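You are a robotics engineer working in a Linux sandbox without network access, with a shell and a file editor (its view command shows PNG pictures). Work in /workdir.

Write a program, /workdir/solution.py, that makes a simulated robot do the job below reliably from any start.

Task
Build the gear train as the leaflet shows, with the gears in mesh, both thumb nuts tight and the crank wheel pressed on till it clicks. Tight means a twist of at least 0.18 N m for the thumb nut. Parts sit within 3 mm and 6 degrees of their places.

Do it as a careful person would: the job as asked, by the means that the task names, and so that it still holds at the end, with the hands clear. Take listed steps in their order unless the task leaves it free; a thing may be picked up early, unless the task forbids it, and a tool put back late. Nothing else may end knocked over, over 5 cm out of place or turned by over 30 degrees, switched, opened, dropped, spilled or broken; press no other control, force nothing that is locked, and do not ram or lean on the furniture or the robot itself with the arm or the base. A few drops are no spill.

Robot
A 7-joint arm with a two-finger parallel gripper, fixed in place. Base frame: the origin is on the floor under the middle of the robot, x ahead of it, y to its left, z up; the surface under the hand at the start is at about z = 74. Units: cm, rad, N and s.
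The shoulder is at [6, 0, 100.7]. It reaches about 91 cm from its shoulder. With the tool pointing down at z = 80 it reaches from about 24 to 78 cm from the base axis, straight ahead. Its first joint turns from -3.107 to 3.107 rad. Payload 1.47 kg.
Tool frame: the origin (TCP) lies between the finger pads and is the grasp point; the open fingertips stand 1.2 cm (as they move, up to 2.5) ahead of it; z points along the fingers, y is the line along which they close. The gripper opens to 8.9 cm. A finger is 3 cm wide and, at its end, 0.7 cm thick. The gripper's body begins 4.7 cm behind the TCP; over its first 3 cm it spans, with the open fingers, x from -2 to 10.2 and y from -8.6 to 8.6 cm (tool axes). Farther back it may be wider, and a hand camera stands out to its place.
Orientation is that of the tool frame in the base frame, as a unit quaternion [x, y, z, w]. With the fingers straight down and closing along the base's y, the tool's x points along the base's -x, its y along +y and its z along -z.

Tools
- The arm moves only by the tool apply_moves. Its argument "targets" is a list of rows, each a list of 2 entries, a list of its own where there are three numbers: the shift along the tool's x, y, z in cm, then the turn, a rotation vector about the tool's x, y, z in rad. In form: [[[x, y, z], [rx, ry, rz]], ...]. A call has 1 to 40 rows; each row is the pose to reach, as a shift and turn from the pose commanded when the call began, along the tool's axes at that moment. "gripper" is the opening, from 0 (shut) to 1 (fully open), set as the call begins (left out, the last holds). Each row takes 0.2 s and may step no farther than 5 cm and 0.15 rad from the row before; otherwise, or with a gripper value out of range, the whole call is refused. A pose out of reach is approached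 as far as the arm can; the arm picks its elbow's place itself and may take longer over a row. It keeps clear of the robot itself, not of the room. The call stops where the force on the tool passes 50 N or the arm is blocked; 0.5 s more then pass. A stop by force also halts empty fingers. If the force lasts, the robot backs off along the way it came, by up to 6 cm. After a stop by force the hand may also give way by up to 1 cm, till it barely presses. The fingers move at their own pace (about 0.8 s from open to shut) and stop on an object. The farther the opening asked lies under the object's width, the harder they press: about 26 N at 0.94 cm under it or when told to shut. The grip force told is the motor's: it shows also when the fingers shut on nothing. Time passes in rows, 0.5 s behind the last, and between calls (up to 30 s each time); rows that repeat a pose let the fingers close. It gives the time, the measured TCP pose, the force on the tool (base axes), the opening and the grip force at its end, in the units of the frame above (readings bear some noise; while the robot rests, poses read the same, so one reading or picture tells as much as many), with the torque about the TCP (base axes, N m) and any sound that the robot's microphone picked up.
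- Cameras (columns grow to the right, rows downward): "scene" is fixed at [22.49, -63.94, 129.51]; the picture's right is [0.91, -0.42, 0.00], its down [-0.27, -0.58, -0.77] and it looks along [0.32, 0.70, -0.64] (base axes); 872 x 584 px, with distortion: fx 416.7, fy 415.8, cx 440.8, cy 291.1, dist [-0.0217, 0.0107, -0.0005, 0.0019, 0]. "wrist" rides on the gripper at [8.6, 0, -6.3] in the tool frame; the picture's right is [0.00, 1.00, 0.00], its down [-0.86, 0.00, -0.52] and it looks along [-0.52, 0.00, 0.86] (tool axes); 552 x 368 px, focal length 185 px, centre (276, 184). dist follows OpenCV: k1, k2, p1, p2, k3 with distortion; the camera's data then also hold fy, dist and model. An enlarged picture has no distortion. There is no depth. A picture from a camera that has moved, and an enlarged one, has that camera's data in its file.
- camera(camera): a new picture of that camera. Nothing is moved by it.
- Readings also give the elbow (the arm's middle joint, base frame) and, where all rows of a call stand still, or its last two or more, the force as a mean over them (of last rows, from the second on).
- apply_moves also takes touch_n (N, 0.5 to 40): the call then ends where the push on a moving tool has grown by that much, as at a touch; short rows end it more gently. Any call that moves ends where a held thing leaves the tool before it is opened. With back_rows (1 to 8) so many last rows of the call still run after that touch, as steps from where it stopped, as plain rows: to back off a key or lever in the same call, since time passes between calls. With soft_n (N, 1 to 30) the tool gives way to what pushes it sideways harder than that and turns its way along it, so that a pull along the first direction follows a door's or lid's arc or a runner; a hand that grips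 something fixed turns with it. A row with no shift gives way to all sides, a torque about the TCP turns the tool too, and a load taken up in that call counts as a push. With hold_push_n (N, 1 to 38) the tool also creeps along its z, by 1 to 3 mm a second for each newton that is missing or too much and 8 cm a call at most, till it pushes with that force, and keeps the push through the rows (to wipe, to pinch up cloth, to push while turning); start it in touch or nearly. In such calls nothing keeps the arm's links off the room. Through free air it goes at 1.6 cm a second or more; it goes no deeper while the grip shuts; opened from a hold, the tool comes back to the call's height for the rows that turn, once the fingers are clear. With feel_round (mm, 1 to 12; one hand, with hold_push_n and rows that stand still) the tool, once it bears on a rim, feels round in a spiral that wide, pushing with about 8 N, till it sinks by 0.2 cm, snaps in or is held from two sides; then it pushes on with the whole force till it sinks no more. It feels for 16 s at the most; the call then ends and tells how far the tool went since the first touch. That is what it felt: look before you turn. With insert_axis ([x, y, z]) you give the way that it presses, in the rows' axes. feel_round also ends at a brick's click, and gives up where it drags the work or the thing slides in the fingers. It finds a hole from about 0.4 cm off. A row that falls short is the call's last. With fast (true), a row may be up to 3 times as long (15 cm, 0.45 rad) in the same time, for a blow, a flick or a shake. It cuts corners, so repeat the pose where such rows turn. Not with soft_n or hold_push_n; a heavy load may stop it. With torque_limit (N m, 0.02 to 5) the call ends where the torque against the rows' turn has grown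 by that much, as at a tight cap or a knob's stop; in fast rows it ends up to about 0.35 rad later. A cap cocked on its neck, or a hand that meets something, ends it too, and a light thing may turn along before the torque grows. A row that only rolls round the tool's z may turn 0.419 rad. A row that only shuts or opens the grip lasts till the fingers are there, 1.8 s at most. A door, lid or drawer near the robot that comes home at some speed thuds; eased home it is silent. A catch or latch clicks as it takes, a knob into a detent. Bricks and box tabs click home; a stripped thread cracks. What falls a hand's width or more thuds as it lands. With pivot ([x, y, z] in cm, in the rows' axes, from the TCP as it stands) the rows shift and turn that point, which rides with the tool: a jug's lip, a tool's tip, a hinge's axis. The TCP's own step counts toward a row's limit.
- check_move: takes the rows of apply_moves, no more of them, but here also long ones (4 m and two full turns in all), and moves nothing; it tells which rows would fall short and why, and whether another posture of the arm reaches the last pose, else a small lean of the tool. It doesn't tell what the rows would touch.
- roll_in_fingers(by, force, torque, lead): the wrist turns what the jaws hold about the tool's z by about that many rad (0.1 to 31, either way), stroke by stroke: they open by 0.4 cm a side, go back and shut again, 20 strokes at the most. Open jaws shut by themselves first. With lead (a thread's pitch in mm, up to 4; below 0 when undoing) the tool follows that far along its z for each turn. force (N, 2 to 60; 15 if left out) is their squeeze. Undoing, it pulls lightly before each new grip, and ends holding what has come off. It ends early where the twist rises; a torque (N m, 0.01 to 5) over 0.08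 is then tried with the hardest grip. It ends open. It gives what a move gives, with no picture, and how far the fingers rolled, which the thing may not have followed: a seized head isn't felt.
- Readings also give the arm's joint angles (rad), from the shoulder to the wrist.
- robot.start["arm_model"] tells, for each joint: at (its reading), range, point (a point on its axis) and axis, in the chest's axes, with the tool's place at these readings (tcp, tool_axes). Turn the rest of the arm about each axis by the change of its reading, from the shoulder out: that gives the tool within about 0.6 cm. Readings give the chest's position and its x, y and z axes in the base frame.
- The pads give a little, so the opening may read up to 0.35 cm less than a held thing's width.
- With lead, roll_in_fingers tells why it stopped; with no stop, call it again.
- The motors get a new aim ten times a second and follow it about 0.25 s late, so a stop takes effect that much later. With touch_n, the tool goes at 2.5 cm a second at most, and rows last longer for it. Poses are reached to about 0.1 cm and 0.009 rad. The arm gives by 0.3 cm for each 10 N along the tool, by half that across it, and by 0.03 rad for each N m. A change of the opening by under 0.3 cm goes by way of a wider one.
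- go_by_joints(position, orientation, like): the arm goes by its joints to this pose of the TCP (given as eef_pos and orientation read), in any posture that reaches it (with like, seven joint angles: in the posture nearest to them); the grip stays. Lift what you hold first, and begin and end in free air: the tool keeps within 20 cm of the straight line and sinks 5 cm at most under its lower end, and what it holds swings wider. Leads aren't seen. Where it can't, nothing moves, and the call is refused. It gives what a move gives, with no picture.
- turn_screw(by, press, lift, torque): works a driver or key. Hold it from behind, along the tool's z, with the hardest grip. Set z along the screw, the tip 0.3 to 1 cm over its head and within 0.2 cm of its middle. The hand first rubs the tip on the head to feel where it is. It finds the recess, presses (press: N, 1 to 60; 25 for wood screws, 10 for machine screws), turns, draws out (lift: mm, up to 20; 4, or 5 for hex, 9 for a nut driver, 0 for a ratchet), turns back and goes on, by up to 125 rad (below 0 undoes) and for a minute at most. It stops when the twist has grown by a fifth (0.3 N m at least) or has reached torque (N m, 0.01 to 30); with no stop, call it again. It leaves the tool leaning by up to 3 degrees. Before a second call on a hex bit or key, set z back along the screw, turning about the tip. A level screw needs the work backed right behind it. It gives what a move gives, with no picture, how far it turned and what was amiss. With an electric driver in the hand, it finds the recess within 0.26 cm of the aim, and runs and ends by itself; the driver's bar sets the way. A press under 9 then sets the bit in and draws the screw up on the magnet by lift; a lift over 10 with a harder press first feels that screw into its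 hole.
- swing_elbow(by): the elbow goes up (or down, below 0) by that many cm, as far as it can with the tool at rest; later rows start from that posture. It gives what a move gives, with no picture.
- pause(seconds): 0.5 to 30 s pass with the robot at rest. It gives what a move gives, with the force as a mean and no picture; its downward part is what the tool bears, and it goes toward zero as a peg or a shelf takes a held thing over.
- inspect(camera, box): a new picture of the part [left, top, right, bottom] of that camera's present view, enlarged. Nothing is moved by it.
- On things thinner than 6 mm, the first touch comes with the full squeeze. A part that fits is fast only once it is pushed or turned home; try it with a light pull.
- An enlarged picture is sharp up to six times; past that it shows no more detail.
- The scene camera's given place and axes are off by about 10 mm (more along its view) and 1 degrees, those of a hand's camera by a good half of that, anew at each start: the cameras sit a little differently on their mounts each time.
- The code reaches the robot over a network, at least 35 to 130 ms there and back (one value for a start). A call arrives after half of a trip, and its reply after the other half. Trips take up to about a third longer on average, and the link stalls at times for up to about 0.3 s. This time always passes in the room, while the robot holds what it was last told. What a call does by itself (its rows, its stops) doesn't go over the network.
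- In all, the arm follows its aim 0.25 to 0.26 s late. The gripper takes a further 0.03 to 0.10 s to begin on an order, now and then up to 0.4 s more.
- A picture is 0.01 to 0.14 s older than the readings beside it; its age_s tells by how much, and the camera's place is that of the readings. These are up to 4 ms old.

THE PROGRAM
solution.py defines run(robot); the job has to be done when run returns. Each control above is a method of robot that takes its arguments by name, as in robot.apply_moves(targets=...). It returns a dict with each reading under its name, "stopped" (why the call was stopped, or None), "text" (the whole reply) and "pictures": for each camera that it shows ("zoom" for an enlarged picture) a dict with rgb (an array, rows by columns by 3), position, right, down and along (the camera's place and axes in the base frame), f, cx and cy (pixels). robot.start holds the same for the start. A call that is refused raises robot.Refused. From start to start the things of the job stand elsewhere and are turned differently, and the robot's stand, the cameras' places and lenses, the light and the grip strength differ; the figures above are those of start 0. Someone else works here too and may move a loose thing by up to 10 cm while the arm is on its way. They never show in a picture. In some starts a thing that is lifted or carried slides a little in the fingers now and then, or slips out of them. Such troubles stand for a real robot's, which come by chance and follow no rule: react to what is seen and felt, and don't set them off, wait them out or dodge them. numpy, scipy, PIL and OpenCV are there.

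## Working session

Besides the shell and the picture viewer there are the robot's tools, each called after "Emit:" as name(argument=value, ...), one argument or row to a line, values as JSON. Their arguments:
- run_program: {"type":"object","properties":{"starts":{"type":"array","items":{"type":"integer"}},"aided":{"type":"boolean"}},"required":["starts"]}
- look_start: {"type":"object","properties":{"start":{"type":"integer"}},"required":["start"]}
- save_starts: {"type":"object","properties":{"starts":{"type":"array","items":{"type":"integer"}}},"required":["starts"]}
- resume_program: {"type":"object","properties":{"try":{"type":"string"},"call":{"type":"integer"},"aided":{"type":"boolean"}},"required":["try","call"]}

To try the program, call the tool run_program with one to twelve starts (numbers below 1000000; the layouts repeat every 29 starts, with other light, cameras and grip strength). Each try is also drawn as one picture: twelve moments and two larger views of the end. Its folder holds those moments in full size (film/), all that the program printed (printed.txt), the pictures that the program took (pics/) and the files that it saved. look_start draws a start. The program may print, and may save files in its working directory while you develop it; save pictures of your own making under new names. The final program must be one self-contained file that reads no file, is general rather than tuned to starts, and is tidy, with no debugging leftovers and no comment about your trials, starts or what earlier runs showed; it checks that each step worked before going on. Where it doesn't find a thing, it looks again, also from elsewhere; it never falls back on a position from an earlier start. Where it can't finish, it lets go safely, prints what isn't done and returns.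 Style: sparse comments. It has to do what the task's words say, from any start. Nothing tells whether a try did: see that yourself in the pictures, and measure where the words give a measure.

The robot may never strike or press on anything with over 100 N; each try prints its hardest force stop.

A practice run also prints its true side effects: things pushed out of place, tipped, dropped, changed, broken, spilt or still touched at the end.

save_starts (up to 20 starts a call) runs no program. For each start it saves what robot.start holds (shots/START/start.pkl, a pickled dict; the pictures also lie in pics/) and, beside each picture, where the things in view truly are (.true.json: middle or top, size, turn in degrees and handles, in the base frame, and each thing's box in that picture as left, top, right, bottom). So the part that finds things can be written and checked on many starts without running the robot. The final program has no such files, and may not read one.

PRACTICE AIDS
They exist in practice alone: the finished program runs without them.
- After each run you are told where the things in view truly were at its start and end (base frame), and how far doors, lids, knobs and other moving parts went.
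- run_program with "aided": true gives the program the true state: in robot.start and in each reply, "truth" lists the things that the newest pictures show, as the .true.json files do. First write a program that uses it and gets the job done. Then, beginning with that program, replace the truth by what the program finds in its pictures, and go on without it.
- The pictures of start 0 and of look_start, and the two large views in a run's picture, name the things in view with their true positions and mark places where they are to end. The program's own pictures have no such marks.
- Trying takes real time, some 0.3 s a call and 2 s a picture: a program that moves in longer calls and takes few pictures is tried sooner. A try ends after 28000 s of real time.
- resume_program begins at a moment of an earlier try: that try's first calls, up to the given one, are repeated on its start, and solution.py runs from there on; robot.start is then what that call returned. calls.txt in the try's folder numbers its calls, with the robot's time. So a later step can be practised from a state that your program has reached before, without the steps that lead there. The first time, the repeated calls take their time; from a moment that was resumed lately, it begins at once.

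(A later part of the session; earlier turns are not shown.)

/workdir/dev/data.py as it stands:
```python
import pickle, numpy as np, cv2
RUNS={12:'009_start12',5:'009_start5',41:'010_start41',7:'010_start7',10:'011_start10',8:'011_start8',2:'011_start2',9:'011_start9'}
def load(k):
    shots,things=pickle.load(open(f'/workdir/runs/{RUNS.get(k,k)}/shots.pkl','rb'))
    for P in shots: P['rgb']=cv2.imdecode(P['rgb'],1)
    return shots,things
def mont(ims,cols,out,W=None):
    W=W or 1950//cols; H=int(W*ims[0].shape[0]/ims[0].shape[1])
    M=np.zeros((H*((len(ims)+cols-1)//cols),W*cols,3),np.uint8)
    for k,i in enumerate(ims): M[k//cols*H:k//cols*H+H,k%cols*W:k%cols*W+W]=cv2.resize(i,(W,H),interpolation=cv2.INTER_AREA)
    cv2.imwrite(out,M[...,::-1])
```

```bash
cd /workdir && cat src/c_view.py src/d_arm.py
```

```text
# Pictures and the fitting of shapes to them.

def sample(image, pixels):
    return map_coordinates(image, [pixels[..., 1], pixels[..., 0]], order=1, mode="nearest")


def folded(z, fold):
    return z if fold == 1 else z * z / (np.abs(z) + 1e-9)


def smear(field, sigma):
    real, imag = (cv2.GaussianBlur(np.float32(part), (0, 0), sigma) for part in (field.real, field.imag))
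    field = (real + 1j * imag) * np.float32(2.5 * sigma)
    return field / np.maximum(1, np.abs(field))


class View:
    def __init__(self, picture, tool, gap, mount, cover=()):
        self.rgb, self.tool, self.gap, self.mount, self.cover = picture["rgb"], tool, gap, mount, cover
        self.f, self.centre = picture["f"], np.array([picture["cx"], picture["cy"]]) - 0.5
        self.size = np.array(self.rgb.shape[1::-1])
        light = cv2.GaussianBlur(np.log(self.rgb.astype(np.float32) + 25), (0, 0), 1.0)
        gy, gx = np.gradient(light, axis=(0, 1))
        slope = gx + 1j * gy
        self.slopes = {fold: (slope ** fold).mean(2) for fold in (1, 2)}
        power = np.abs(self.slopes[2])
        across = np.exp(0.5j * np.angle(self.slopes[2]))
        across[(across.conj() * self.slopes[1]).real < 0] *= -1
        rows, cols = np.indices(power.shape, np.float32)
        crest = np.ones(power.shape, bool)
        for way in (across, -across):
            crest &= power >= cv2.remap(power, cols + way.real, rows + way.imag, cv2.INTER_LINEAR,
                                        borderMode=cv2.BORDER_REPLICATE)
        self.crests = crest * across * power / (power + 0.012 ** 2)
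        self.spreads = {}

    @property
    def camera(self):
        return self.tool @ self.mount

    def pixel(self, points, camera=None):
        p = place(inv(self.camera if camera is None else camera), points)
        return self.centre + self.f * p[..., :2] / np.maximum(p[..., 2:], 1e-3)

    def onto(self, pixels, z):
        camera = self.camera
        ray = np.c_[(pixels - self.centre) / self.f, np.ones(len(pixels))] @ camera[:3, :3].T
        return camera[:3, 3] + ray * (z - camera[2, 3]) / np.minimum(ray[:, 2:], -1e-3)

    def scale(self, point):
        return self.f / np.linalg.norm(self.camera[:3, 3] - point)

    def sees(self, points):
        pixels = self.pixel(points)
        free = ((pixels > 2) & (pixels < self.size - 3)).all(1)
        local, eye = place(inv(self.tool), points), self.mount[:3, 3]
        for x in (-1.7, 0.0, 1.7):
            share = (x - eye[0]) / (local[:, 0] - eye[0] + 1e-9)
            _, y, z = (eye + share[:, None] * (local - eye)).T
            side, above = np.abs(y) - self.gap / 2, fingertip(self.gap) + 0.2 - z
            free &= ~((share > 0) & (share < 1) & (above > 0) & (side > 0) & (side < 1.1 + 0.5 * above))
        for drum in self.cover:
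            free &= ~behind(points, self.camera[:3, 3], drum)
        return free

    def edges(self, shape, T):
        """The shape's edges in sight, and what share of its near side they are."""
        edges = shape.edges(place(inv(T), self.camera[:3, 3]))
        seen = self.sees(place(T, edges[:, 0]))
        return edges[seen], seen.mean()

    def spread(self, sigma, fold):
        """The edges' normals, smeared by sigma pixels; folded twice, light and dark side count alike."""
        sigma = 1.4 ** round(np.log(max(sigma, 1.0)) / np.log(1.4))
        if (sigma, fold) not in self.spreads:
            self.spreads[sigma, fold] = smear(folded(self.crests, fold), sigma)
        return self.spreads[sigma, fold]

    def colour(self, points):
        cols, rows = np.round(self.pixel(points)).astype(int).clip(0, self.size - 1).T
        return np.median(self.rgb[rows, cols], axis=0) + 5.0


def scores(views, shape, poses, slack):
    """For each pose, the share of the shape's edges that the pictures show within slack cm."""
    poses = np.asarray(poses)
    middle = poses[len(poses) // 2]
    total, weight = np.zeros(len(poses)), 0.0
    for view in views:
        edges, share = view.edges(shape, middle)
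        if len(edges) < 8:
            continue
        local = inv(view.camera) @ poses
        p, d = (edges[:, i] @ local[:, :3, :3].transpose(0, 2, 1) for i in (0, 1))
        p = p + local[:, None, :3, 3]
        at = p[..., :2] / p[..., 2:]
        along = (d[..., 0] - at[..., 0] * d[..., 2]) + 1j * (d[..., 1] - at[..., 1] * d[..., 2])
        cols, rows = np.moveaxis(np.rint(view.centre + view.f * at).astype(int).clip(0, view.size - 1), -1, 0)
        found = view.spread(slack * view.scale(middle[:3, 3]), shape.fold)[rows, cols]
        normals = 1j * along / (np.abs(along) + 1e-9)
        total += share * (found * normals.conj() ** shape.fold).real.mean(1)
        weight += share
    return total / max(weight, 0.25)


def search(views, shape, T, reach, step, turns=(0.0,), axes=np.eye(3)[:2]):
    """The best pose on a grid of shifts along two axes and of turns about the shape's own."""
    shifts = grid(span(reach, step), span(reach, step)) @ axes
    best = []
    for turn in turns:
        poses = np.repeat((T @ pose(turn=turn * UP if np.isscalar(turn) else turn))[None], len(shifts), 0)
        poses[:, :3, 3] += shifts
        found = scores(views, shape, poses, 0.6 * step)
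        best.append((found.max(), poses[found.argmax()]))
    return max(best, key=lambda b: b[0])


def trace(view, shape, T, window):
    """For each edge of the shape, the nearest like edge of the picture within window cm."""
    edges, _ = view.edges(shape, T)
    points = edges[:, 0]
    pixels = view.pixel(place(T, points))
    normals = unit(view.pixel(place(T, points + 0.01 * edges[:, 1])) - pixels)[:, ::-1] * (-1, 1)
    reach = max(2.5, window * view.scale(T[:3, 3]))
    offsets = span(reach, 0.5)
    line = pixels[:, None] + offsets[:, None] * normals[:, None]
    turned = (normals @ (1, -1j))[:, None] ** shape.fold
    strength = (sample(view.slopes[shape.fold], line) * turned).real.clip(0) ** (1 / shape.fold)
    left, mid, right = strength[:, :-2], strength[:, 1:-1], strength[:, 2:]
    merit = (mid >= left) * (mid > right) * mid / (mid + 0.03) * np.exp(-(offsets[1:-1] / reach) ** 2)
    pick = (np.arange(len(points)), merit.argmax(1))
    bend = np.minimum(left[pick] - 2 * mid[pick] + right[pick], -1e-9)
    offset = offsets[1:-1][pick[1]] + 0.25 * ((left[pick] - right[pick]) / bend).clip(-1, 1)
    found = pixels + offset[:, None] * normals
    weight = (merit[pick] > 0) * mid[pick] ** 2 / (mid[pick] ** 2 + 0.015 ** 2)
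    return points, found, normals, weight


def solve(misfit, weights, x, doubt, soft):
    """Robust least squares; doubt is how far each unknown may be from zero."""
    for _ in range(4):
        r = misfit(x)
        J = np.array([misfit(x + d) - r for d in 1e-4 * np.eye(len(x))]).T / 1e-4
        w = weights / (1 + (r / soft) ** 2) / 4
        x = x - np.linalg.solve(J.T @ (w[:, None] * J) + np.diag(doubt ** -2), J.T @ (w * r) + x / doubt ** 2)
    return x


def fit(views, shape, T, doubt, window=0.3, axes=np.eye(3)):
    """Refines a pose by shifts along and turns about the given axes; gives its score too."""
    doubt = np.maximum(doubt, 1e-5)
    x = np.zeros(6)

    def moved(x):
        return pose(T[:3, 3] + axes @ x[:3], axes @ x[3:]) @ pose(turn=rotvec(T))

    for reach in (window, window / 2, window / 4):
        traces = [trace(view, shape, moved(x), reach) for view in views]

        def misfit(x):
            U = moved(x)
            return np.concatenate([((view.pixel(place(U, p)) - found) * normals).sum(1)
                                   for view, (p, found, normals, _) in zip(views, traces)])

        soft = max(0.7, reach / 3 * views[0].scale(T[:3, 3]))
        x = solve(misfit, np.concatenate([t[3] for t in traces]), x, doubt, soft)
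    return scores(views, shape, [moved(x)], 0.05)[0], moved(x)


def calibrate(views, base):
    """Corrects the camera's mount, which the views share, so that they all agree on the base."""
    mount = views[0].mount
    given = mount.copy()
    starts = [search([view], BASE, base, 1.6, 0.2, span(0.04, 0.02))[1] for view in views]
    starts = [fit([view], BASE, T, (1, 1, 1, 0.02, 0.02, 0.05), 0.5)[1] for view, T in zip(views, starts)]
    doubt = np.array([0.6, 0.6, 0.6, 0.015, 0.015, 0.015, 2, 2, 0.003, 0.1, 1])
    x = np.zeros(11)

    def moved(x):
        return flat(base[:3, 3] + x[6:9], yaw_of(base) + x[9])

    for window, softs in ((0.15, (30, 8, 2)), (0.3, (2,)), (0.15, (1,)), (0.08, (0.6,))):
        traces = [trace(view, BASE, T, window) for view, T in zip(views, starts)]

        def misfit(x):
            M, T = given @ pose(x[:3], x[3:6]), moved(x)
            return np.concatenate([((view.pixel(place(T, p), view.tool @ M) - found) * normals).sum(1) + x[10]
                                   for view, (p, found, normals, _) in zip(views, traces)])

        for soft in softs:
            x = solve(misfit, np.concatenate([t[3] for t in traces]), x, doubt, soft)
        mount[:] = given @ pose(x[:3], x[3:6])
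        starts = [moved(x)] * len(views)
    return scores(views, BASE, [moved(x)], 0.05)[0], moved(x)


def sweep(views, shape, floor, area, cell, count, turns=None):
    """Likely poses of a shape standing on the floor anywhere in the area (two corners)."""
    z = floor + np.median(shape.face[:, 0, 2])
    low = np.array(area[0], float)
    blocks = np.ceil((area[1] - low) / (8 * cell)).astype(int)
    probes = np.r_[low, z] + cell * grid(*(4 + 8 * np.arange(n) for n in blocks), [0])
    votes, watchers = np.zeros(8 * blocks, complex), 0
    for view in views:
        rows, cols = np.nonzero(np.abs(view.crests) > 0.3)
        crest, pixels = view.crests[rows, cols], np.c_[cols, rows]
        points = view.onto(pixels, z)
        along = (view.onto(pixels + np.c_[crest.imag, -crest.real], z) - points)[:, :2] @ (1, 1j)
        index = np.rint((points[:, :2] - low) / cell).astype(int)
        keep = ((index >= 0) & (index < votes.shape)).all(1) & view.sees(points)
        np.add.at(votes, tuple(index[keep].T), folded(along[keep] / cell, shape.fold))
        watchers = watchers + view.sees(probes)
    votes = smear(votes / np.kron(np.maximum(watchers, 1).reshape(blocks), np.ones((8, 8))), 1.0)
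    if turns is None:
        turns = np.arange(0, shape.period + 1e-6, 2 * cell / shape.radius)
    half = int(shape.radius / cell) + 2
    best, turned = np.full(votes.shape, -1.0), np.zeros(votes.shape)
    for turn in turns:
        at, along = (shape.face[:, i, :2] @ (1, 1j) * np.exp(1j * turn) for i in (0, 1))
        kernel = np.zeros((2 * half + 1,) * 2, np.complex64)
        index = np.rint(np.array([at.real, at.imag]) / cell).astype(int) + half
        np.add.at(kernel, tuple(index), (along / np.abs(along)) ** shape.fold / len(along))
        found = sum(cv2.filter2D(part(votes).copy(), -1, part(kernel).copy(), borderType=cv2.BORDER_CONSTANT)
                    for part in (np.real, np.imag))
        turned[found > best] = turn
        best = np.maximum(best, found)
    peaks = np.argwhere((best == maximum_filter(best, int(1.2 / cell) * 2 + 1)) & (best > 0.1))
    peaks = peaks[np.argsort(-best[tuple(peaks.T)])[:count]]
    return [flat((*(low + cell * p), floor), turned[tuple(p)]) for p in peaks]


# The arm.

def azimuth(T):
    return np.arctan2(T[1, 3] - SHOULDER[1], T[0, 3] - SHOULDER[0])


def heading_of(T):
    return np.arctan2(T[0, 1], -T[1, 1])


def wrist_roll(T):
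    return wrap(azimuth(T) - heading_of(T))


def in_reach(T):
    fingers, out = T[:3, 2], unit((T[:3, 3] - SHOULDER) * (1, 1, 0))
    wrist = T[:3, 3] - 24.7 * fingers - 7.6 * unit(out - (out @ fingers) * fingers)
    return np.linalg.norm(wrist - SHOULDER) < 63.4


def at_height(T, z, radius=np.inf):
    """The pose moved to this height, and drawn in until it is within reach and radius."""
    T = shifted(T, (z - T[2, 3]) * UP)
    while not in_reach(T) or np.linalg.norm((T[:3, 3] - SHOULDER)[:2]) > radius:
        T = shifted(T, -0.2 * unit((T[:3, 3] - SHOULDER) * (1, 1, 0)))
    return T


class Arm:
    def __init__(self, robot):
        self.robot = robot
        self.read(robot.start)
        eye = robot.start["pictures"]["wrist"]
        self.f, self.centre = eye["f"], np.array([eye["cx"], eye["cy"]])
        self.size = np.array(eye["rgb"].shape[1::-1])
        axes = np.array([eye["right"], eye["down"], eye["along"]]).T
        self.mount = inv(self.at) @ pose(eye["position"], rotvec(axes))

    def read(self, reply):
        self.at = pose(reply["eef_pos"], Rotation.from_quat(reply["orientation"]).as_rotvec())
        self.gap, self.roll = reply["finger_gap"], reply["joint angles"][6]
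        return reply

    def turn_to(self, goal):
        """The shortest turn to the goal's heading that keeps the wrist within its range."""
        roll = self.roll + azimuth(goal) - azimuth(self.at)
        turns = wrap(heading_of(goal) - heading_of(self.at)) + 2 * np.pi * np.arange(-1, 2)
        return min(turns, key=lambda turn: abs(turn) + 10 * (abs(turn) > 0.3 and abs(roll - turn) > 2.95))

    def move(self, goal, step=4.0, **options):
        start, turn = self.at, self.turn_to(goal)
        shift, lean = goal[:3, 3] - start[:3, 3], rotvec(inv(flat((0, 0, 0), turn) @ start) @ goal)
        swing = abs(turn) + np.linalg.norm(lean)
        count = int(max(1, np.ceil(np.linalg.norm(shift) / step), np.ceil(swing / 0.14)))
        path = [flat(start[:3, 3] + k * shift, k * turn) @ pose(turn=rotvec(start)) @ pose(turn=k * lean)
                for k in np.arange(1, count + 1) / count] + [goal]
        for leg in np.array_split(np.array(path), max(len(path) // 40, int(swing / 2.8)) + 1):
            rows = [[T[:3, 3].tolist(), rotvec(T).tolist()] for T in inv(start) @ leg]
            reply = self.read(self.robot.apply_moves(targets=rows, **options))
            start = leg[-1]
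            log('  move', goal[:3, 3], options, 'err', self.at[:3, 3] - start[:3, 3], rotvec(self.at @ inv(start)), reply) #D
            if reply["stopped"]:
                break
        return reply

    def settle(self, goal, within=0.05, lever=0.0):
        """Corrects the pose until a point lever cm from the TCP is this near its place."""
        for _ in range(14):
            off, turn = goal[:3, 3] - self.at[:3, 3], rotvec(goal @ inv(self.at))
            if np.hypot(*off[:2]) + lever * abs(turn[2]) < within and abs(off[2]) < 0.12 and abs(turn).max() < 0.012:
                return
            if self.move(goal)["stopped"]:
                return

    def rise(self, z, **options):
        if self.at[2, 3] < z - 0.5:
            self.move(at_height(self.at, min(z, self.at[2, 3] + 4)), step=2.0, **options)
        if self.at[2, 3] < z - 0.5:
            self.move(at_height(self.at, z), **options)

    def travel(self, goal, **options):
        """To a pose anywhere over the table, by way of a height that clears everything."""
        self.rise(SAFE)
        above = at_height(goal, max(goal[2, 3], SAFE), 64)
        try:
            self.read(self.robot.go_by_joints(
                position=above[:3, 3].tolist(), orientation=Rotation.from_matrix(above[:3, :3]).as_quat().tolist(),
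                like=[azimuth(above), 0.4, 0, 1.6, 0, 1.2, wrist_roll(above)]))
        except self.robot.Refused:
            log('REFUSED', above[:3, 3]) #D
            self.move(above)
        self.move(goal, **options)

    def grip(self, opening):
        return self.read(self.robot.apply_moves(targets=[[[0, 0, 0], [0, 0, 0]]], gripper=min(1.0, opening / OPEN)))

    def picture(self, box, cover=()):
        reply = self.robot.inspect(camera="wrist", box=[int(round(b)) for b in box])
        keep(reply, self, cover) #D
        return View(reply["pictures"]["zoom"], self.at, self.gap, self.mount, cover)

    def look(self, point, reach, cover=()):
        """An enlarged picture of what lies within reach cm of the point."""
        p = place(inv(self.at @ self.mount), point)
        half = self.size / 2 * np.clip(2 * self.f * reach / p[2] / self.size[1], 1 / 6, 1)
        middle = np.clip(self.centre + self.f * p[:2] / p[2], half, self.size - half)
        return self.picture([*(middle - half), *(middle + half)], cover)

    def tiles(self):
        tile = self.size / 3
        return [self.picture([*corner, *(corner + tile)]) for corner in tile * grid(range(3), range(2))]

    def viewpoint(self, point, heading, tilt, distance):
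        """The pose from which the camera sees the point a little above the picture's middle."""
        tool = hand((0, 0, 0), heading, tilt)
        return shifted(tool, point - place(tool @ self.mount, distance * np.array([0, -0.2, 0.98])))
```

```bash
cd /workdir && cat src/e_bench.py
```

```text
# What is known of the things on the table.

def outside(points, T, half, rounding=0.0):
    """Level distance to a rounded oblong; below zero within it."""
    out = np.abs(place(inv(T), points)[..., :2]) - half
    return np.linalg.norm(out.clip(0), axis=-1) + out.max(-1).clip(max=0) - rounding


def apart(side, over):
    return np.where((side > 0) & (over > 0), np.hypot(side, over), np.maximum(side, over))


def footprint(part):
    return ((10.6, 1.2), 0.0) if part.shape is BRIDGE else ((0, 0), part.shape.radius)


def drums(part, T):
    """Upright drums that stand in for the part, as far as it hides other things."""
    z = T[2, 3]
    if part.shape is BRIDGE:
        return [(*place(T, (x, 0, 0))[:2], 1.5, z, z + 0.9) for x in span(9.6, 1.6)]
    if part.shape is PINION:
        return [(*T[:2, 3], 1.3, z, z + 0.9), (*T[:2, 3], 0.8, z, z + part.height)]
    return [(*T[:2, 3], part.shape.radius + 0.1, z, z + min(part.height, 1.8 if part.shape is DOUBLE else 2))]


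def hand_points(opening, closed):
    """The fingers before and after they close, and the underside of the gripper's body."""
    points = [grid(np.linspace(-2, 10.2, 9), span(8.6, 1.72), [-4.7])]
    for gap in (opening, closed):
        for above, thick in ((0, 0.75), (0.5, 1.0), (1, 1.4), (2, 1.9), (3.2, 2.5), (4.5, 3.5)):
            sides = gap / 2 + np.array([0, 0.5, 1]) * thick
            points.append(grid(span(1.5, 0.5), np.r_[sides, -sides], [fingertip(gap) - above]))
    return np.concatenate(points)


def blobs(views, part, white, count, cell=0.2):
    """Places on the table where the pictures show a patch of the part's colour and size."""
    low = np.array(AREA[0], float)
    size = ((AREA[1] - low) / cell).astype(int)
    middle, radius = (2.0, 1.2) if part.shape is PINION else (0.9, 2.5)
    points = np.r_[low, TABLE + middle] + cell * grid(range(size[0]), range(size[1]), [0])
    votes, watchers = np.zeros(len(points)), np.zeros(len(points))
    for view in views:
        seen = view.sees(points)
        cols, rows = np.rint(view.pixel(points[seen])).astype(int).T
        chroma = np.log((cv2.blur(view.rgb, (3, 3))[rows, cols] + 10.0) / white) @ np.exp(2j * np.pi * np.arange(3) / 3)
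        miss = wrap(np.angle(chroma) - np.radians(part.hue)) / np.radians(25)
        votes[seen] += np.exp(-miss ** 4) * np.clip((np.abs(chroma) - 0.2) / 0.3, 0, 1)
        watchers[seen] += 1
    votes = (votes / np.maximum(watchers, 1)).reshape(size)
    distance = np.hypot(*np.meshgrid(*[span(radius + 1.6, cell)] * 2))
    disc, around = distance < radius, (distance > radius + 0.6) & (distance < radius + 1.6)
    found = cv2.filter2D(votes, -1, disc / disc.sum() - around / around.sum())
    peaks = np.argwhere((found == maximum_filter(found, int(4 / cell))) & (found > 0.12))
    peaks = peaks[np.argsort(-found[tuple(peaks.T)])[:count]]
    return [(found[tuple(p)], low + cell * p) for p in peaks]


class Bench:
    def __init__(self):
        self.base = self.leaflet = None
        self.trays = {}     # tray: its pose
        self.loose = {}     # part: its pose
        self.built = {}     # part: its pose on the base
        self.mistaken = []  # (part, place) where a close look showed no such part

    def floor(self, at):
        point = np.r_[at[:2], 0]
        if outside(point, self.base, BASE_HALF) < 0:
            return TABLE + BASE_TOP
        return TABLE + TRAY_FLOOR * any(outside(point, T, tray.half) < 0 for tray, T in self.trays.items())

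    def cover(self, but=None):
        return [drum for part, T in self.built.items() if part is not but for drum in drums(part, self.base @ T)]

    def clearance(self, points, but=None):
        """How far the points are from everything but the floor and one part."""
        z = points[:, 2] - TABLE
        gaps = [apart(outside(points, self.base, BASE_HALF), z - BASE_TOP),
                apart(outside(points, self.base, (STUDS[0], 0), 0.9), z - PIN_TOPS)]
        for tray, T in self.trays.items():
            gaps.append(apart(np.abs(outside(points, T, tray.half - 0.8, 0.8) + 0.15) - 0.15, z - TRAY_RIM))
        for part, T in [*self.loose.items(), *((part, self.base @ T) for part, T in self.built.items())]:
            if part is not but:
                gaps.append(apart(outside(points, T, *footprint(part)), points[:, 2] - T[2, 3] - part.height))
        if self.leaflet is not None:
            along, before, _ = place(inv(self.leaflet), points).T
            gaps.append(apart(np.abs(along) - 21, 0.8 * (before + 0.73 * z) - 0.3))
        return np.min(gaps)

    def find_base(self, views):
        found = [search(views, BASE, T, 0.6, 0.15, span(0.04, 0.02)) for T in sweep(views, BASE, TABLE, AREA, 0.4, 4)]
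        log('base candidates', [(s, T[:3, 3], yaw_of(T)) for s, T in found]) #D
        return [T for score, T in sorted(found, key=lambda f: -f[0]) if score > 0.2]

    def find_furniture(self, views):
        for tray in TRAYS:
            starts = [search(views, tray, T, 0.6, 0.1, span(0.02, 0.01))[1]
                      for T in sweep(views, tray.outline, TABLE, AREA, 0.4, 3)]
            found = [fit(views, tray, T, (1, 1, 0, 0, 0, 0.1), 0.2) for T in starts]
            score, T = max(found, key=lambda f: f[0], default=(0, None))
            if score > 0.25:
                self.trays[tray] = T
        behind_base = self.base[:2, 3] + np.array([(14, -26), (32, 26)])
        edges = [fit(views, LEAFLET, T, (1, 0, 0, 0, 0, 0.1), 0.4)
                 for T in sweep(views, LEAFLET, TABLE, behind_base, 0.3, 4, np.pi / 2 + span(0.4, 0.02))]
        edges = [T for score, T in edges if score > 0.8 * max(0.5, *(e[0] for e in edges))]
        self.leaflet = min(edges, key=lambda T: T[0, 3], default=self.leaflet)
        log('trays', [(T[:2, 3], yaw_of(T)) for T in self.trays.values()], 'leaflet', self.leaflet is not None and (self.leaflet[:2, 3], yaw_of(self.leaflet))) #D

    def is_free(self, part, at):
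        point = np.r_[at[:2], TABLE]
        if self.leaflet is not None:
            along, before, _ = place(inv(self.leaflet), point)
            if abs(along) < 24 and before < 0.3:
                return False
        return (outside(point, self.base, (STUDS[0], 0), 1.2) > 0
                and all(outside(point, T, *footprint(other)) > 0.4 for other, T in self.loose.items())
                and all(other.shape is not part.shape or other.hue != part.hue or np.hypot(*(spot - at[:2])) > 1
                        for other, spot in self.mistaken))

    def candidates(self, views, part):
        """Scored poses at which the pictures may show the part."""
        if part.hue is not None:
            white = np.median(np.concatenate([view.rgb[::8, ::8].reshape(-1, 3) for view in views]), 0) + 10
            found = [(score + 0.3, flat((*at, self.floor(at)))) for score, at in blobs(views, part, white, 5)]
            if part.shape is PINION:
                found = [(score, search(views, PINION, T, 1.8, 0.15, np.arange(0, 0.6, 0.1))[1]) for score, T in found]
            return found
        found = []
        for T in sweep(views, part.shape, TABLE + TRAY_FLOOR / 2, AREA, 0.4 if part.shape is BRIDGE else 0.1, 12):
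            T[2, 3] = self.floor(T[:3, 3])
            near = [view for view in views if view.edges(part.shape, T)[1] > 0.2]
            if near and self.is_free(part, T[:3, 3]):
                _, T = search(near, part.shape, T, 0.4, 0.1)
                score, T = fit(near, part.shape, T, (0.3, 0.3, 0, 0, 0, 0.1 if part.shape.period else 0), 0.2)
                found.append((score - 0.2 * (not has_tone(near, part, T)), T))
        return found

    def find_parts(self, views, parts):
        """Notes where the parts lie, the easily told ones first."""
        for part in parts:
            self.loose.pop(part, None)
        for part in sorted(parts, key=lambda part: (part.shape is not BRIDGE, -part.shape.radius)):
            found = [f for f in self.candidates(views, part) if f[0] > 0.3 and self.is_free(part, f[1][:3, 3])]
            log('found', part.name, [(s, T[:3, 3]) for s, T in sorted(found, key=lambda f: -f[0])[:3]]) #D
            if found:
                self.loose[part] = max(found, key=lambda f: f[0])[1]

    def plan_grip(self, part, spot, heading=None):
        """The hand's pose and opening that take the part with the most room and the least lean."""
        if part.shape is BRIDGE:
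            headings, offsets = yaw_of(spot) + np.array([0, np.pi]), (0, -1.8, 1.8, -3.6, 3.6)
        else:
            headings, offsets = azimuth(spot) + np.radians(np.arange(0, 360, 10)), (0, -0.6, 0.6, -1.0, 1.0)
        heading = azimuth(spot) - np.radians(160) if heading is None else heading
        ways = grid(headings, offsets, span(0.3, 0.05), (1.4, 0.7))
        costs = (0.15 * np.abs(wrap(ways[:, 0] - heading)) + 1.5 * np.abs(ways[:, 1]) / max(offsets)
                 + 10 * np.abs(ways[:, 2]) + 1.5 * (ways[:, 2] < -0.12) + 0.7 * (1.4 - ways[:, 3]))
        points = {spare: hand_points(part.width + spare, part.width) for spare in (1.4, 0.7)}
        best = (np.inf, None, None)
        for i in np.argsort(costs):
            if costs[i] >= best[0]:
                break
            turn, offset, tilt, spare = ways[i]
            tips = place(flat(spot[:3, 3], turn), (offset, 0, max(part.grip, 0.15 + 1.5 * abs(np.sin(tilt)))))
            tool = hand(tips, turn, tilt) @ pose((0, 0, -fingertip(part.width)))
            if abs(wrist_roll(tool)) < 2.85 and in_reach(shifted(tool, 2 * UP)):
                room = self.clearance(place(tool, points[spare]), part)
                cost = costs[i] + 4 * max(0, 0.7 - room) + 20 * max(0, 0.2 - room)
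                best = min(best, (cost, tool, part.width + spare), key=lambda b: b[0])
                if best[1] is tool: chosen = (ways[i], room, cost) #D
        if best[1] is not None: log('grip', part.name, spot[:3, 3], chosen) #D
        return best[1:]


def has_tone(views, part, T):
    """Whether a spacer at this pose is as dark or as light as it should be."""
    if part.dark is None:
        return True
    own, around = place(T, ring(0.5, part.height)[:, 0]), place(T, ring(2.3, 0)[:, 0])
    tones = [np.log(view.colour(own) / view.colour(around)).mean() for view in views if view.sees(own).all()]
    return not tones or (np.median(tones) < -0.08) == part.dark
```

```bash
cd /workdir && cat src/f_job.py dev/debug.py dev/lib.py
```

```text
# The job.

class Setback(Exception):
    """A step went wrong, and the part has to be looked for and taken anew."""


class Job:
    def __init__(self, robot):
        self.robot, self.arm, self.bench = robot, Arm(robot), Bench()
        self.held = None    # pose of the part in the tool's frame

    def survey(self, again=False):
        stations = ([hand((52, y, TABLE + 30), np.arctan2(y, 46), 0.17) for y in (-24, 24)] if again else
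                    [hand((50, y, TABLE + 33), heading) for y, heading in ((27, np.pi), (0, -2.85), (-27, np.pi))])
        views = []
        for station in sorted(stations, key=lambda T: T[1, 3] * -np.sign(self.arm.at[1, 3])):
            self.arm.travel(station, gripper=1.0)
            views += self.arm.tiles()
        return views

    def calibrate(self, views):
        """Finds the base, and from several looks at it the camera's true place on the hand."""
        arm, given = self.arm, self.arm.mount.copy()
        for base in self.bench.find_base(views)[:2]:
            looks = [view for view in views if view.edges(BASE, base)[1] > 0.35]
            label = place(base, (0, 2, BASE_TOP))
            for heading, tilt, distance in ((-160, 0, 19), (-90, 0, 18), (-90, 22, 28), (0, -18, 22),
                                            (90, 0, 18), (90, -15, 30)):
                arm.travel(arm.viewpoint(label, np.radians(heading), np.radians(tilt), distance))
                looks.append(arm.look(label, 11))
            score, self.bench.base = calibrate(looks, base)
            log('calibrated', score, self.bench.base[:3, 3], yaw_of(self.bench.base), arm.mount[:3, 3]) #D
            note('cal', 'gear train base') #D
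            if score > 0.55:
                return True
            arm.mount[:] = given
        return False

    def get_bearings(self):
        for again in (False, True, False):
            views = self.survey(again)
            if self.calibrate(views):
                self.bench.find_furniture(views)
                self.bench.find_parts(views, PARTS)
                return
        raise Setback("the base was not found")

    def look_around(self, part):
        """Finds everything anew, from a second side too if this part doesn't show."""
        bench, views = self.bench, []
        for again in (False, True):
            views += self.survey(again)
            self.refind_base(views)
            bench.find_furniture(views)
            bench.find_parts(views, [other for other in PARTS if other not in bench.built])
            if part in bench.loose:
                return
        bench.mistaken.clear()
        raise Setback("it was not found")

    def refind_base(self, views):
        found = [fit(views, BASE, T, (1, 1, 0, 0, 0, 0.1), 0.5) for T in [self.bench.base] + self.bench.find_base(views)]
        self.bench.base = max(found, key=lambda f: f[0])[1]

    def measure_base(self, part):
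        """Looks where the base stands now; says whether it was found."""
        arm, bench = self.arm, self.bench
        view = arm.look(place(bench.base, (part.along / 2, 1, BASE_TOP)), 11,
                        bench.cover() + drums(part, arm.at @ self.held))
        _, T = search([view], BASE, bench.base, 0.6, 0.15, span(0.03, 0.015))
        score, T = fit([view], BASE, T, (0.5, 0.5, 0, 0, 0, 0.05), 0.25)
        log('base', score, T[:3, 3], yaw_of(T), 'moved', T[:2, 3] - bench.base[:2, 3]) #D
        note('base', 'gear train base', pose=T, score=score) #D
        if score > 0.45:
            bench.base = T
        return score > 0.45

    def measure_loose(self, part):
        """The part's pose from close by, or None if it isn't where it was thought to be."""
        shape, spot = part.shape, self.bench.loose[part]
        view = self.arm.look(spot[:3, 3] + part.height / 2 * UP, max(shape.radius, part.height / 2) + 1.5)
        turns = (np.r_[span(0.04, 0.02), np.pi + span(0.04, 0.02)] if shape is BRIDGE else
                 np.arange(0, shape.period + 1e-6, 0.12 / shape.radius))
        _, T = search([view], shape, spot, 0.96, 0.12, turns)
        score, T = fit([view], shape, T, (0.3, 0.3, 0, 0, 0, 0.1 if shape.period else 0), 0.15)
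        log('loose', part.name, score, T[:3, 3], yaw_of(T), 'moved', T[:2, 3] - spot[:2, 3]) #D
        note('loose', part.name, pose=T, score=score) #D
        return T if score > 0.35 and has_tone([view], part, T) else None

    def measure_held(self, part):
        """Looks how the part sits between the fingers, which can only have slid along the pads."""
        arm, shape = self.arm, part.shape
        self.check_grip(part)
        was = arm.at @ self.held
        view = arm.look(was[:3, 3] + part.height / 2 * UP, min(7.5, max(shape.radius, part.height / 2) + 0.8))
        across = arm.at[:3, 1]
        axes = np.array([np.cross(across, was[:3, 2]), across, was[:3, 2]]).T
        spin = 0.1 if 0 < shape.period < np.pi else 0
        spins = span(shape.period / 2 if shape is PINION else 1.3 * spin, 0.1 / shape.radius)
        turns = [pitch * was[:3, :3].T @ across + turn * UP for pitch in span(0.2, 0.1) for turn in spins]
        _, T = search([view], shape, was, 0.9, 0.1, turns, axes.T[[0, 2]])
        score, free = fit([view], shape, T, (0.3, 0.05, 0.3, 0, 0.1, spin or 0.02 * (shape is BRIDGE)), 0.15, axes)
        lift, pitch = (free[:3, 3] - was[:3, 3]) @ was[:3, 2], rotvec(free @ inv(was)) @ across
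        ray = free[:3, 3] + min(part.height, 1.2) * UP - view.camera[:3, 3]
        T = shifted(was @ flat((0, 0, 0), rotvec(inv(was) @ free)[2]), free[:3, 3] - was[:3, 3] - ray * lift / (ray @ was[:3, 2]))
        firm, T = fit([view], shape, T, (0.3, 0.05, 0, 0, 0, spin or 0.02 * (shape is BRIDGE)), 0.15, axes)
        log('held', part.name, 'free', score, 'lift', lift, 'pitch', pitch, (inv(arm.at) @ free)[:3, 3], 'firm', firm, (inv(arm.at) @ T)[:3, 3], 'was', self.held[:3, 3], 'world', T[:3, 3], yaw_of(T)) #D
        if score > firm + 0.08 or abs(lift) > 0.3:
            log('SLID') #D
            T = free
        note('held', part.name, pose=T, free=free, was=was, score=score) #D
        if max(score, firm) > 0.3:
            self.held = inv(arm.at) @ T
        return max(score, firm) > 0.3

    def check_grip(self, part):
        if abs(self.arm.gap - part.width) > 0.4:
            log('GRIP LOST', self.arm.gap) #D
            raise Setback("it slipped from the fingers")

    def carry(self, part, goal, **options):
        """Moves the held part to this pose."""
        reply = self.arm.move(goal @ inv(self.held), **options)
        self.check_grip(part)
        return reply

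    def pick(self, part):
        arm, bench = self.arm, self.bench
        if part not in bench.loose:
            self.look_around(part)
        tool, opening = bench.plan_grip(part, bench.loose[part])
        if tool is None:
            bench.mistaken.append((part, bench.loose.pop(part)[:2, 3]))
            raise Setback("it lies out of reach")
        arm.travel(at_height(tool, TABLE + 11), gripper=opening / OPEN)
        spot = self.measure_loose(part)
        if spot is None:
            bench.mistaken.append((part, bench.loose.pop(part)[:2, 3]))
            raise Setback("it was not where it had been seen")
        bench.loose[part] = spot
        tool, opening = bench.plan_grip(part, spot, heading_of(arm.at))
        arm.move(at_height(tool, TABLE + 11), gripper=opening / OPEN)
        self.take(part, spot, tool)
        del bench.loose[part]

    def take(self, part, spot, tool):
        arm = self.arm
        arm.settle(at_height(tool, tool[2, 3] + 2 + 2.5 * (part.shape is PINION)), 0.1)
        if arm.move(tool, step=0.3, touch_n=5)["stopped"] and arm.at[2, 3] > tool[2, 3] + 0.35:
            raise Setback("the fingers met something")
        arm.settle(tool, 0.15)
        arm.grip(0)
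        self.check_grip(part)
        self.held = inv(arm.at) @ spot
        self.held[1, 3] = 0

    def seat_of(self, part):
        """Where the held part has to come to rest, turned so that the hand lies along the pins."""
        arm, bench = self.arm, self.bench
        spot = place(bench.base, (part.along, 0, part.seat))
        if part.shape is BRIDGE:
            return flat(spot, yaw_of(bench.base))
        tools = [hand(spot, yaw_of(bench.base) + turn) for turn in (0, np.pi)]
        heading = heading_of(min(tools, key=lambda tool: abs(arm.turn_to(tool))))
        yaw = yaw_of(arm.at @ self.held) + heading - heading_of(arm.at)
        if part.shape in (DOUBLE, SINGLE):
            driver = bench.base @ bench.built[PARTS[PARTS.index(part) - 1]]
            toward = yaw_of(bench.base) + np.pi
            meshed = toward + np.pi + np.pi / 25 - 0.4 * wrap(yaw_of(driver) - toward, 2 * np.pi / 10)
            yaw += wrap(meshed - yaw, 2 * np.pi / 25)
        return flat(spot, yaw)

    def foot(self):
        return (self.arm.at @ self.held)[2, 3] - TABLE

    def bring(self, part):
        """Carries the part over the base, and measures both there."""
        arm = self.arm
        arm.rise(arm.at[2, 3] + PIN_TOPS + 1.4 - self.foot())
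        self.check_grip(part)
        seat = self.seat_of(part)
        tool = seat @ inv(self.held)
        ahead = -np.array([np.cos(heading_of(tool)), np.sin(heading_of(tool)), 0])
        station = place(self.bench.base, (0, 0, PIN_TOPS + 1.4)) + 2 * ahead
        self.carry(part, flat(station, yaw_of(seat)))
        if not self.measure_base(part):
            raise Setback("the base has moved")

    def lower(self, part, push=8):
        """Straight down until the part meets something; says whether a click was heard."""
        goal = shifted(self.arm.at, (part.seat - 0.35 - self.foot()) * UP)
        reply = self.arm.move(goal, step=0.15, touch_n=push)
        log('lowered', part.name, 'foot', self.foot(), 'seat', part.seat, 'entry', part.entry) #D
        self.check_grip(part)
        return "heard" in reply["text"]

    def put_on(self, part):
        arm = self.arm
        for attempt in range(5):
            above = (part.entry + 0.5 - part.seat) * UP
            seat = self.seat_of(part)
            self.carry(part, shifted(seat, (max(self.foot(), PIN_TOPS + 0.6) - part.seat) * UP))
            self.measure_held(part)
            seat = self.seat_of(part)
            arm.settle(shifted(seat, above) @ inv(self.held), 0.05 + 0.02 * (part.shape is BRIDGE), 9.6 * (part.shape is BRIDGE))
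            self.lower(part)
            for turn in (0.06, 0.06, 0.06, -0.24) * (part.shape in (DOUBLE, SINGLE)):
                if part.seat + 0.3 < self.foot() < part.entry - 1:
                    raised = shifted(seat, (self.foot() + 0.25 - part.seat) * UP)
                    seat, raised = (T @ flat((0, 0, 0), turn) for T in (seat, raised))
                    self.carry(part, raised)
                    self.lower(part)
            if self.foot() < part.seat + 0.3:
                return
            arm.move(shifted(arm.at, (PIN_TOPS + 0.6 - self.foot()) * UP), step=0.5)
            self.bring(part)
        raise Setback("it would not go onto its pin")

    def tighten(self, part):
        arm = self.arm
        nut = (arm.at @ self.held)[:3, 3]
        arm.grip(part.width + 1.2)
        arm.settle(hand(nut + (part.grip + fingertip(part.width)) * UP, heading_of(arm.at)), 0.06)
        for _ in range(5):
            reply = arm.read(self.robot.roll_in_fingers(by=31, lead=1.0, torque=0.25))
            log('rolled', arm.at[:3, 3], reply, repr(reply['stopped'])) #D
            if reply["stopped"]:
                break

    def let_go(self, part):
        self.arm.grip(part.width + 0.8)
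        self.held = None
        self.arm.rise(max(TABLE + 12, self.arm.at[2, 3] + 4))

    def check_seat(self, part, T):
        """Looks whether the part is home on its pin."""
        arm, bench, shape = self.arm, self.bench, part.shape
        view = arm.look(T[:3, 3] + part.height / 2 * UP, max(shape.radius, part.height / 2) + 1.2)
        spin = 0.05 if shape.period else 0
        _, found = search([view], shape, T, 0.3, 0.1, span(2 * spin, 0.03))
        score, found = fit([view], shape, found, (0.2, 0.2, 0, 0, 0, spin), 0.12)
        log('seated', part.name, score, (inv(bench.base) @ found)[:3, 3], yaw_of(found), found[:2, 3] - T[:2, 3]) #D
        note('seated', part.name, pose=found, score=score) #D
        bench.built[part] = inv(bench.base) @ found

    def mount(self, part):
        self.pick(part)
        self.bring(part)
        self.put_on(part)
        T = self.arm.at @ self.held
        T = flat((*T[:2, 3], TABLE + part.seat - 0.6 * (part.shape is NUT)), yaw_of(T))
        if part.shape is NUT:
            self.tighten(part)
        self.let_go(part)
        self.check_seat(part, T)

    def build(self):
        self.get_bearings()
        for part in PARTS:
            for attempt in range(4):
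                try:
                    log('=====', part.name, attempt) #D
                    self.mount(part)
                    break
                except Setback as setback:
                    log('SETBACK', setback) #D
                    if self.held is not None and self.arm.gap > 0.5: return #D
                    self.held = None
                    self.arm.rise(SAFE, gripper=0.8)
            else:
                return


def run(robot):
    job = Job(robot)
    try:
        job.build()
        job.arm.rise(SAFE + 5)
    finally: #D
        dump() #D


import pickle, time, sys
np.set_printoptions(suppress=True, precision=3, linewidth=250)
SHOTS = []
STD = ('stopped', 'text', 't', 'eef_pos', 'orientation', 'force', 'torque', 'finger_gap', 'finger_force', 'joint angles', 'elbow', 'chest position', 'chest axes', 'pictures', 'truth', 'mean force')
def _fmt(x):
    if isinstance(x, dict) and 'text' in x:
        extra = [l for l in x['text'].split('\n') if l.split(':')[0] not in STD[1:] and 'joints allow' not in l]
        return f"F {x['force']} gap {x['finger_gap']} t {x['t']} " + ' | '.join(extra)
    if isinstance(x, (float, np.floating)): return f'{x:.3f}'
    if isinstance(x, (list, tuple)): return '(' + ' '.join(_fmt(y) for y in x) + ')'
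    return str(x)
LOG = []
def log(*a):
    LOG.append(' '.join(_fmt(x) for x in a))
    if 'lib' in sys.modules: print(LOG[-1])
TRUTH = {}
def keep(reply, arm, cover):
    P = dict(reply['pictures']['zoom']); P.update(T=arm.at.copy(), gap=arm.gap, mount=arm.mount.copy(), cover=list(cover), truth=reply.get('truth'), tag='')
    P['rgb'] = cv2.imencode('.jpg', P['rgb'], [1, 97])[1]; SHOTS.append(P)
def note(tag, name=None, **kw):
    if not SHOTS: return
    SHOTS[-1].update(tag=tag, name=name, **kw)
    for t in SHOTS[-1]['truth'] or []:
        if name and t['name'] in name: log('    truth', len(SHOTS) - 1, t['name'], t['centre'], 'yaw', t['yaw'], 'tilt', t.get('tilt'), t['foot_top_z'])
def dump():
    pickle.dump(SHOTS, open('shots.pkl', 'wb')); log('cpu', time.process_time()); open('log.txt', 'w').write('\n'.join(LOG))
import glob,sys,time
sys.path.insert(0,'/workdir/dev')
from data import *
for f in sorted(glob.glob('/workdir/src/[a-z]_*.py'))+['/workdir/dev/debug.py']: exec(compile(open(f).read(),f,'exec'))
np.set_printoptions(suppress=True,precision=3,linewidth=200)
M0=np.eye(4); M0[:3,:3]=np.array([[0,1,0],[-.8559,0,-.5172],[-.5172,0,.8559]]).T; M0[:3,3]=[8.6,0,-6.3]
def mkviews(S,src='eef'):
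    mount=M0.copy(); out=[]
    for P in S:
        v=View(P,P['T'],P['gap'],mount); v.tag=P['tag']; v.P=P; out.append(v)
    return out
def draw(v,shape,T,im=None,col=(0,255,0),k=2):
    im=cv2.resize(v.rgb,None,fx=k,fy=k,interpolation=cv2.INTER_CUBIC) if im is None else im
    e,_=v.edges(shape,T)
    for p,d in e:
        a,b=(v.pixel(place(T,np.array([p-d*.3,p+d*.3])))+.5)*k-.5
        cv2.line(im,tuple((a*16).astype(int)),tuple((b*16).astype(int)),col,1,cv2.LINE_AA,4)
    return im
def calibrated(k):
    S,things=load(k)
    b=[t for t in things if t['name']=='gear train base'][0]
    V=mkviews(S,'eef'); B=flat((*b['centre'][:2],74),np.pi/2)
    cv=[v for v in V if v.tag=='cal']+[v for v in V if v.tag[:6]=='survey' and v.edges(BASE,B)[1]>.35]
    s2,B=calibrate(cv,B)
    return V,B,things
def shots(run):
    S=pickle.load(open(glob.glob(f'/workdir/runs/{run}*/shots.pkl')[0],'rb'))
    for P in S: P['rgb']=cv2.imdecode(P['rgb'],1)
    return S
def asview(P): return View(P,P['T'],P['gap'],P['mount'],P['cover'])
```

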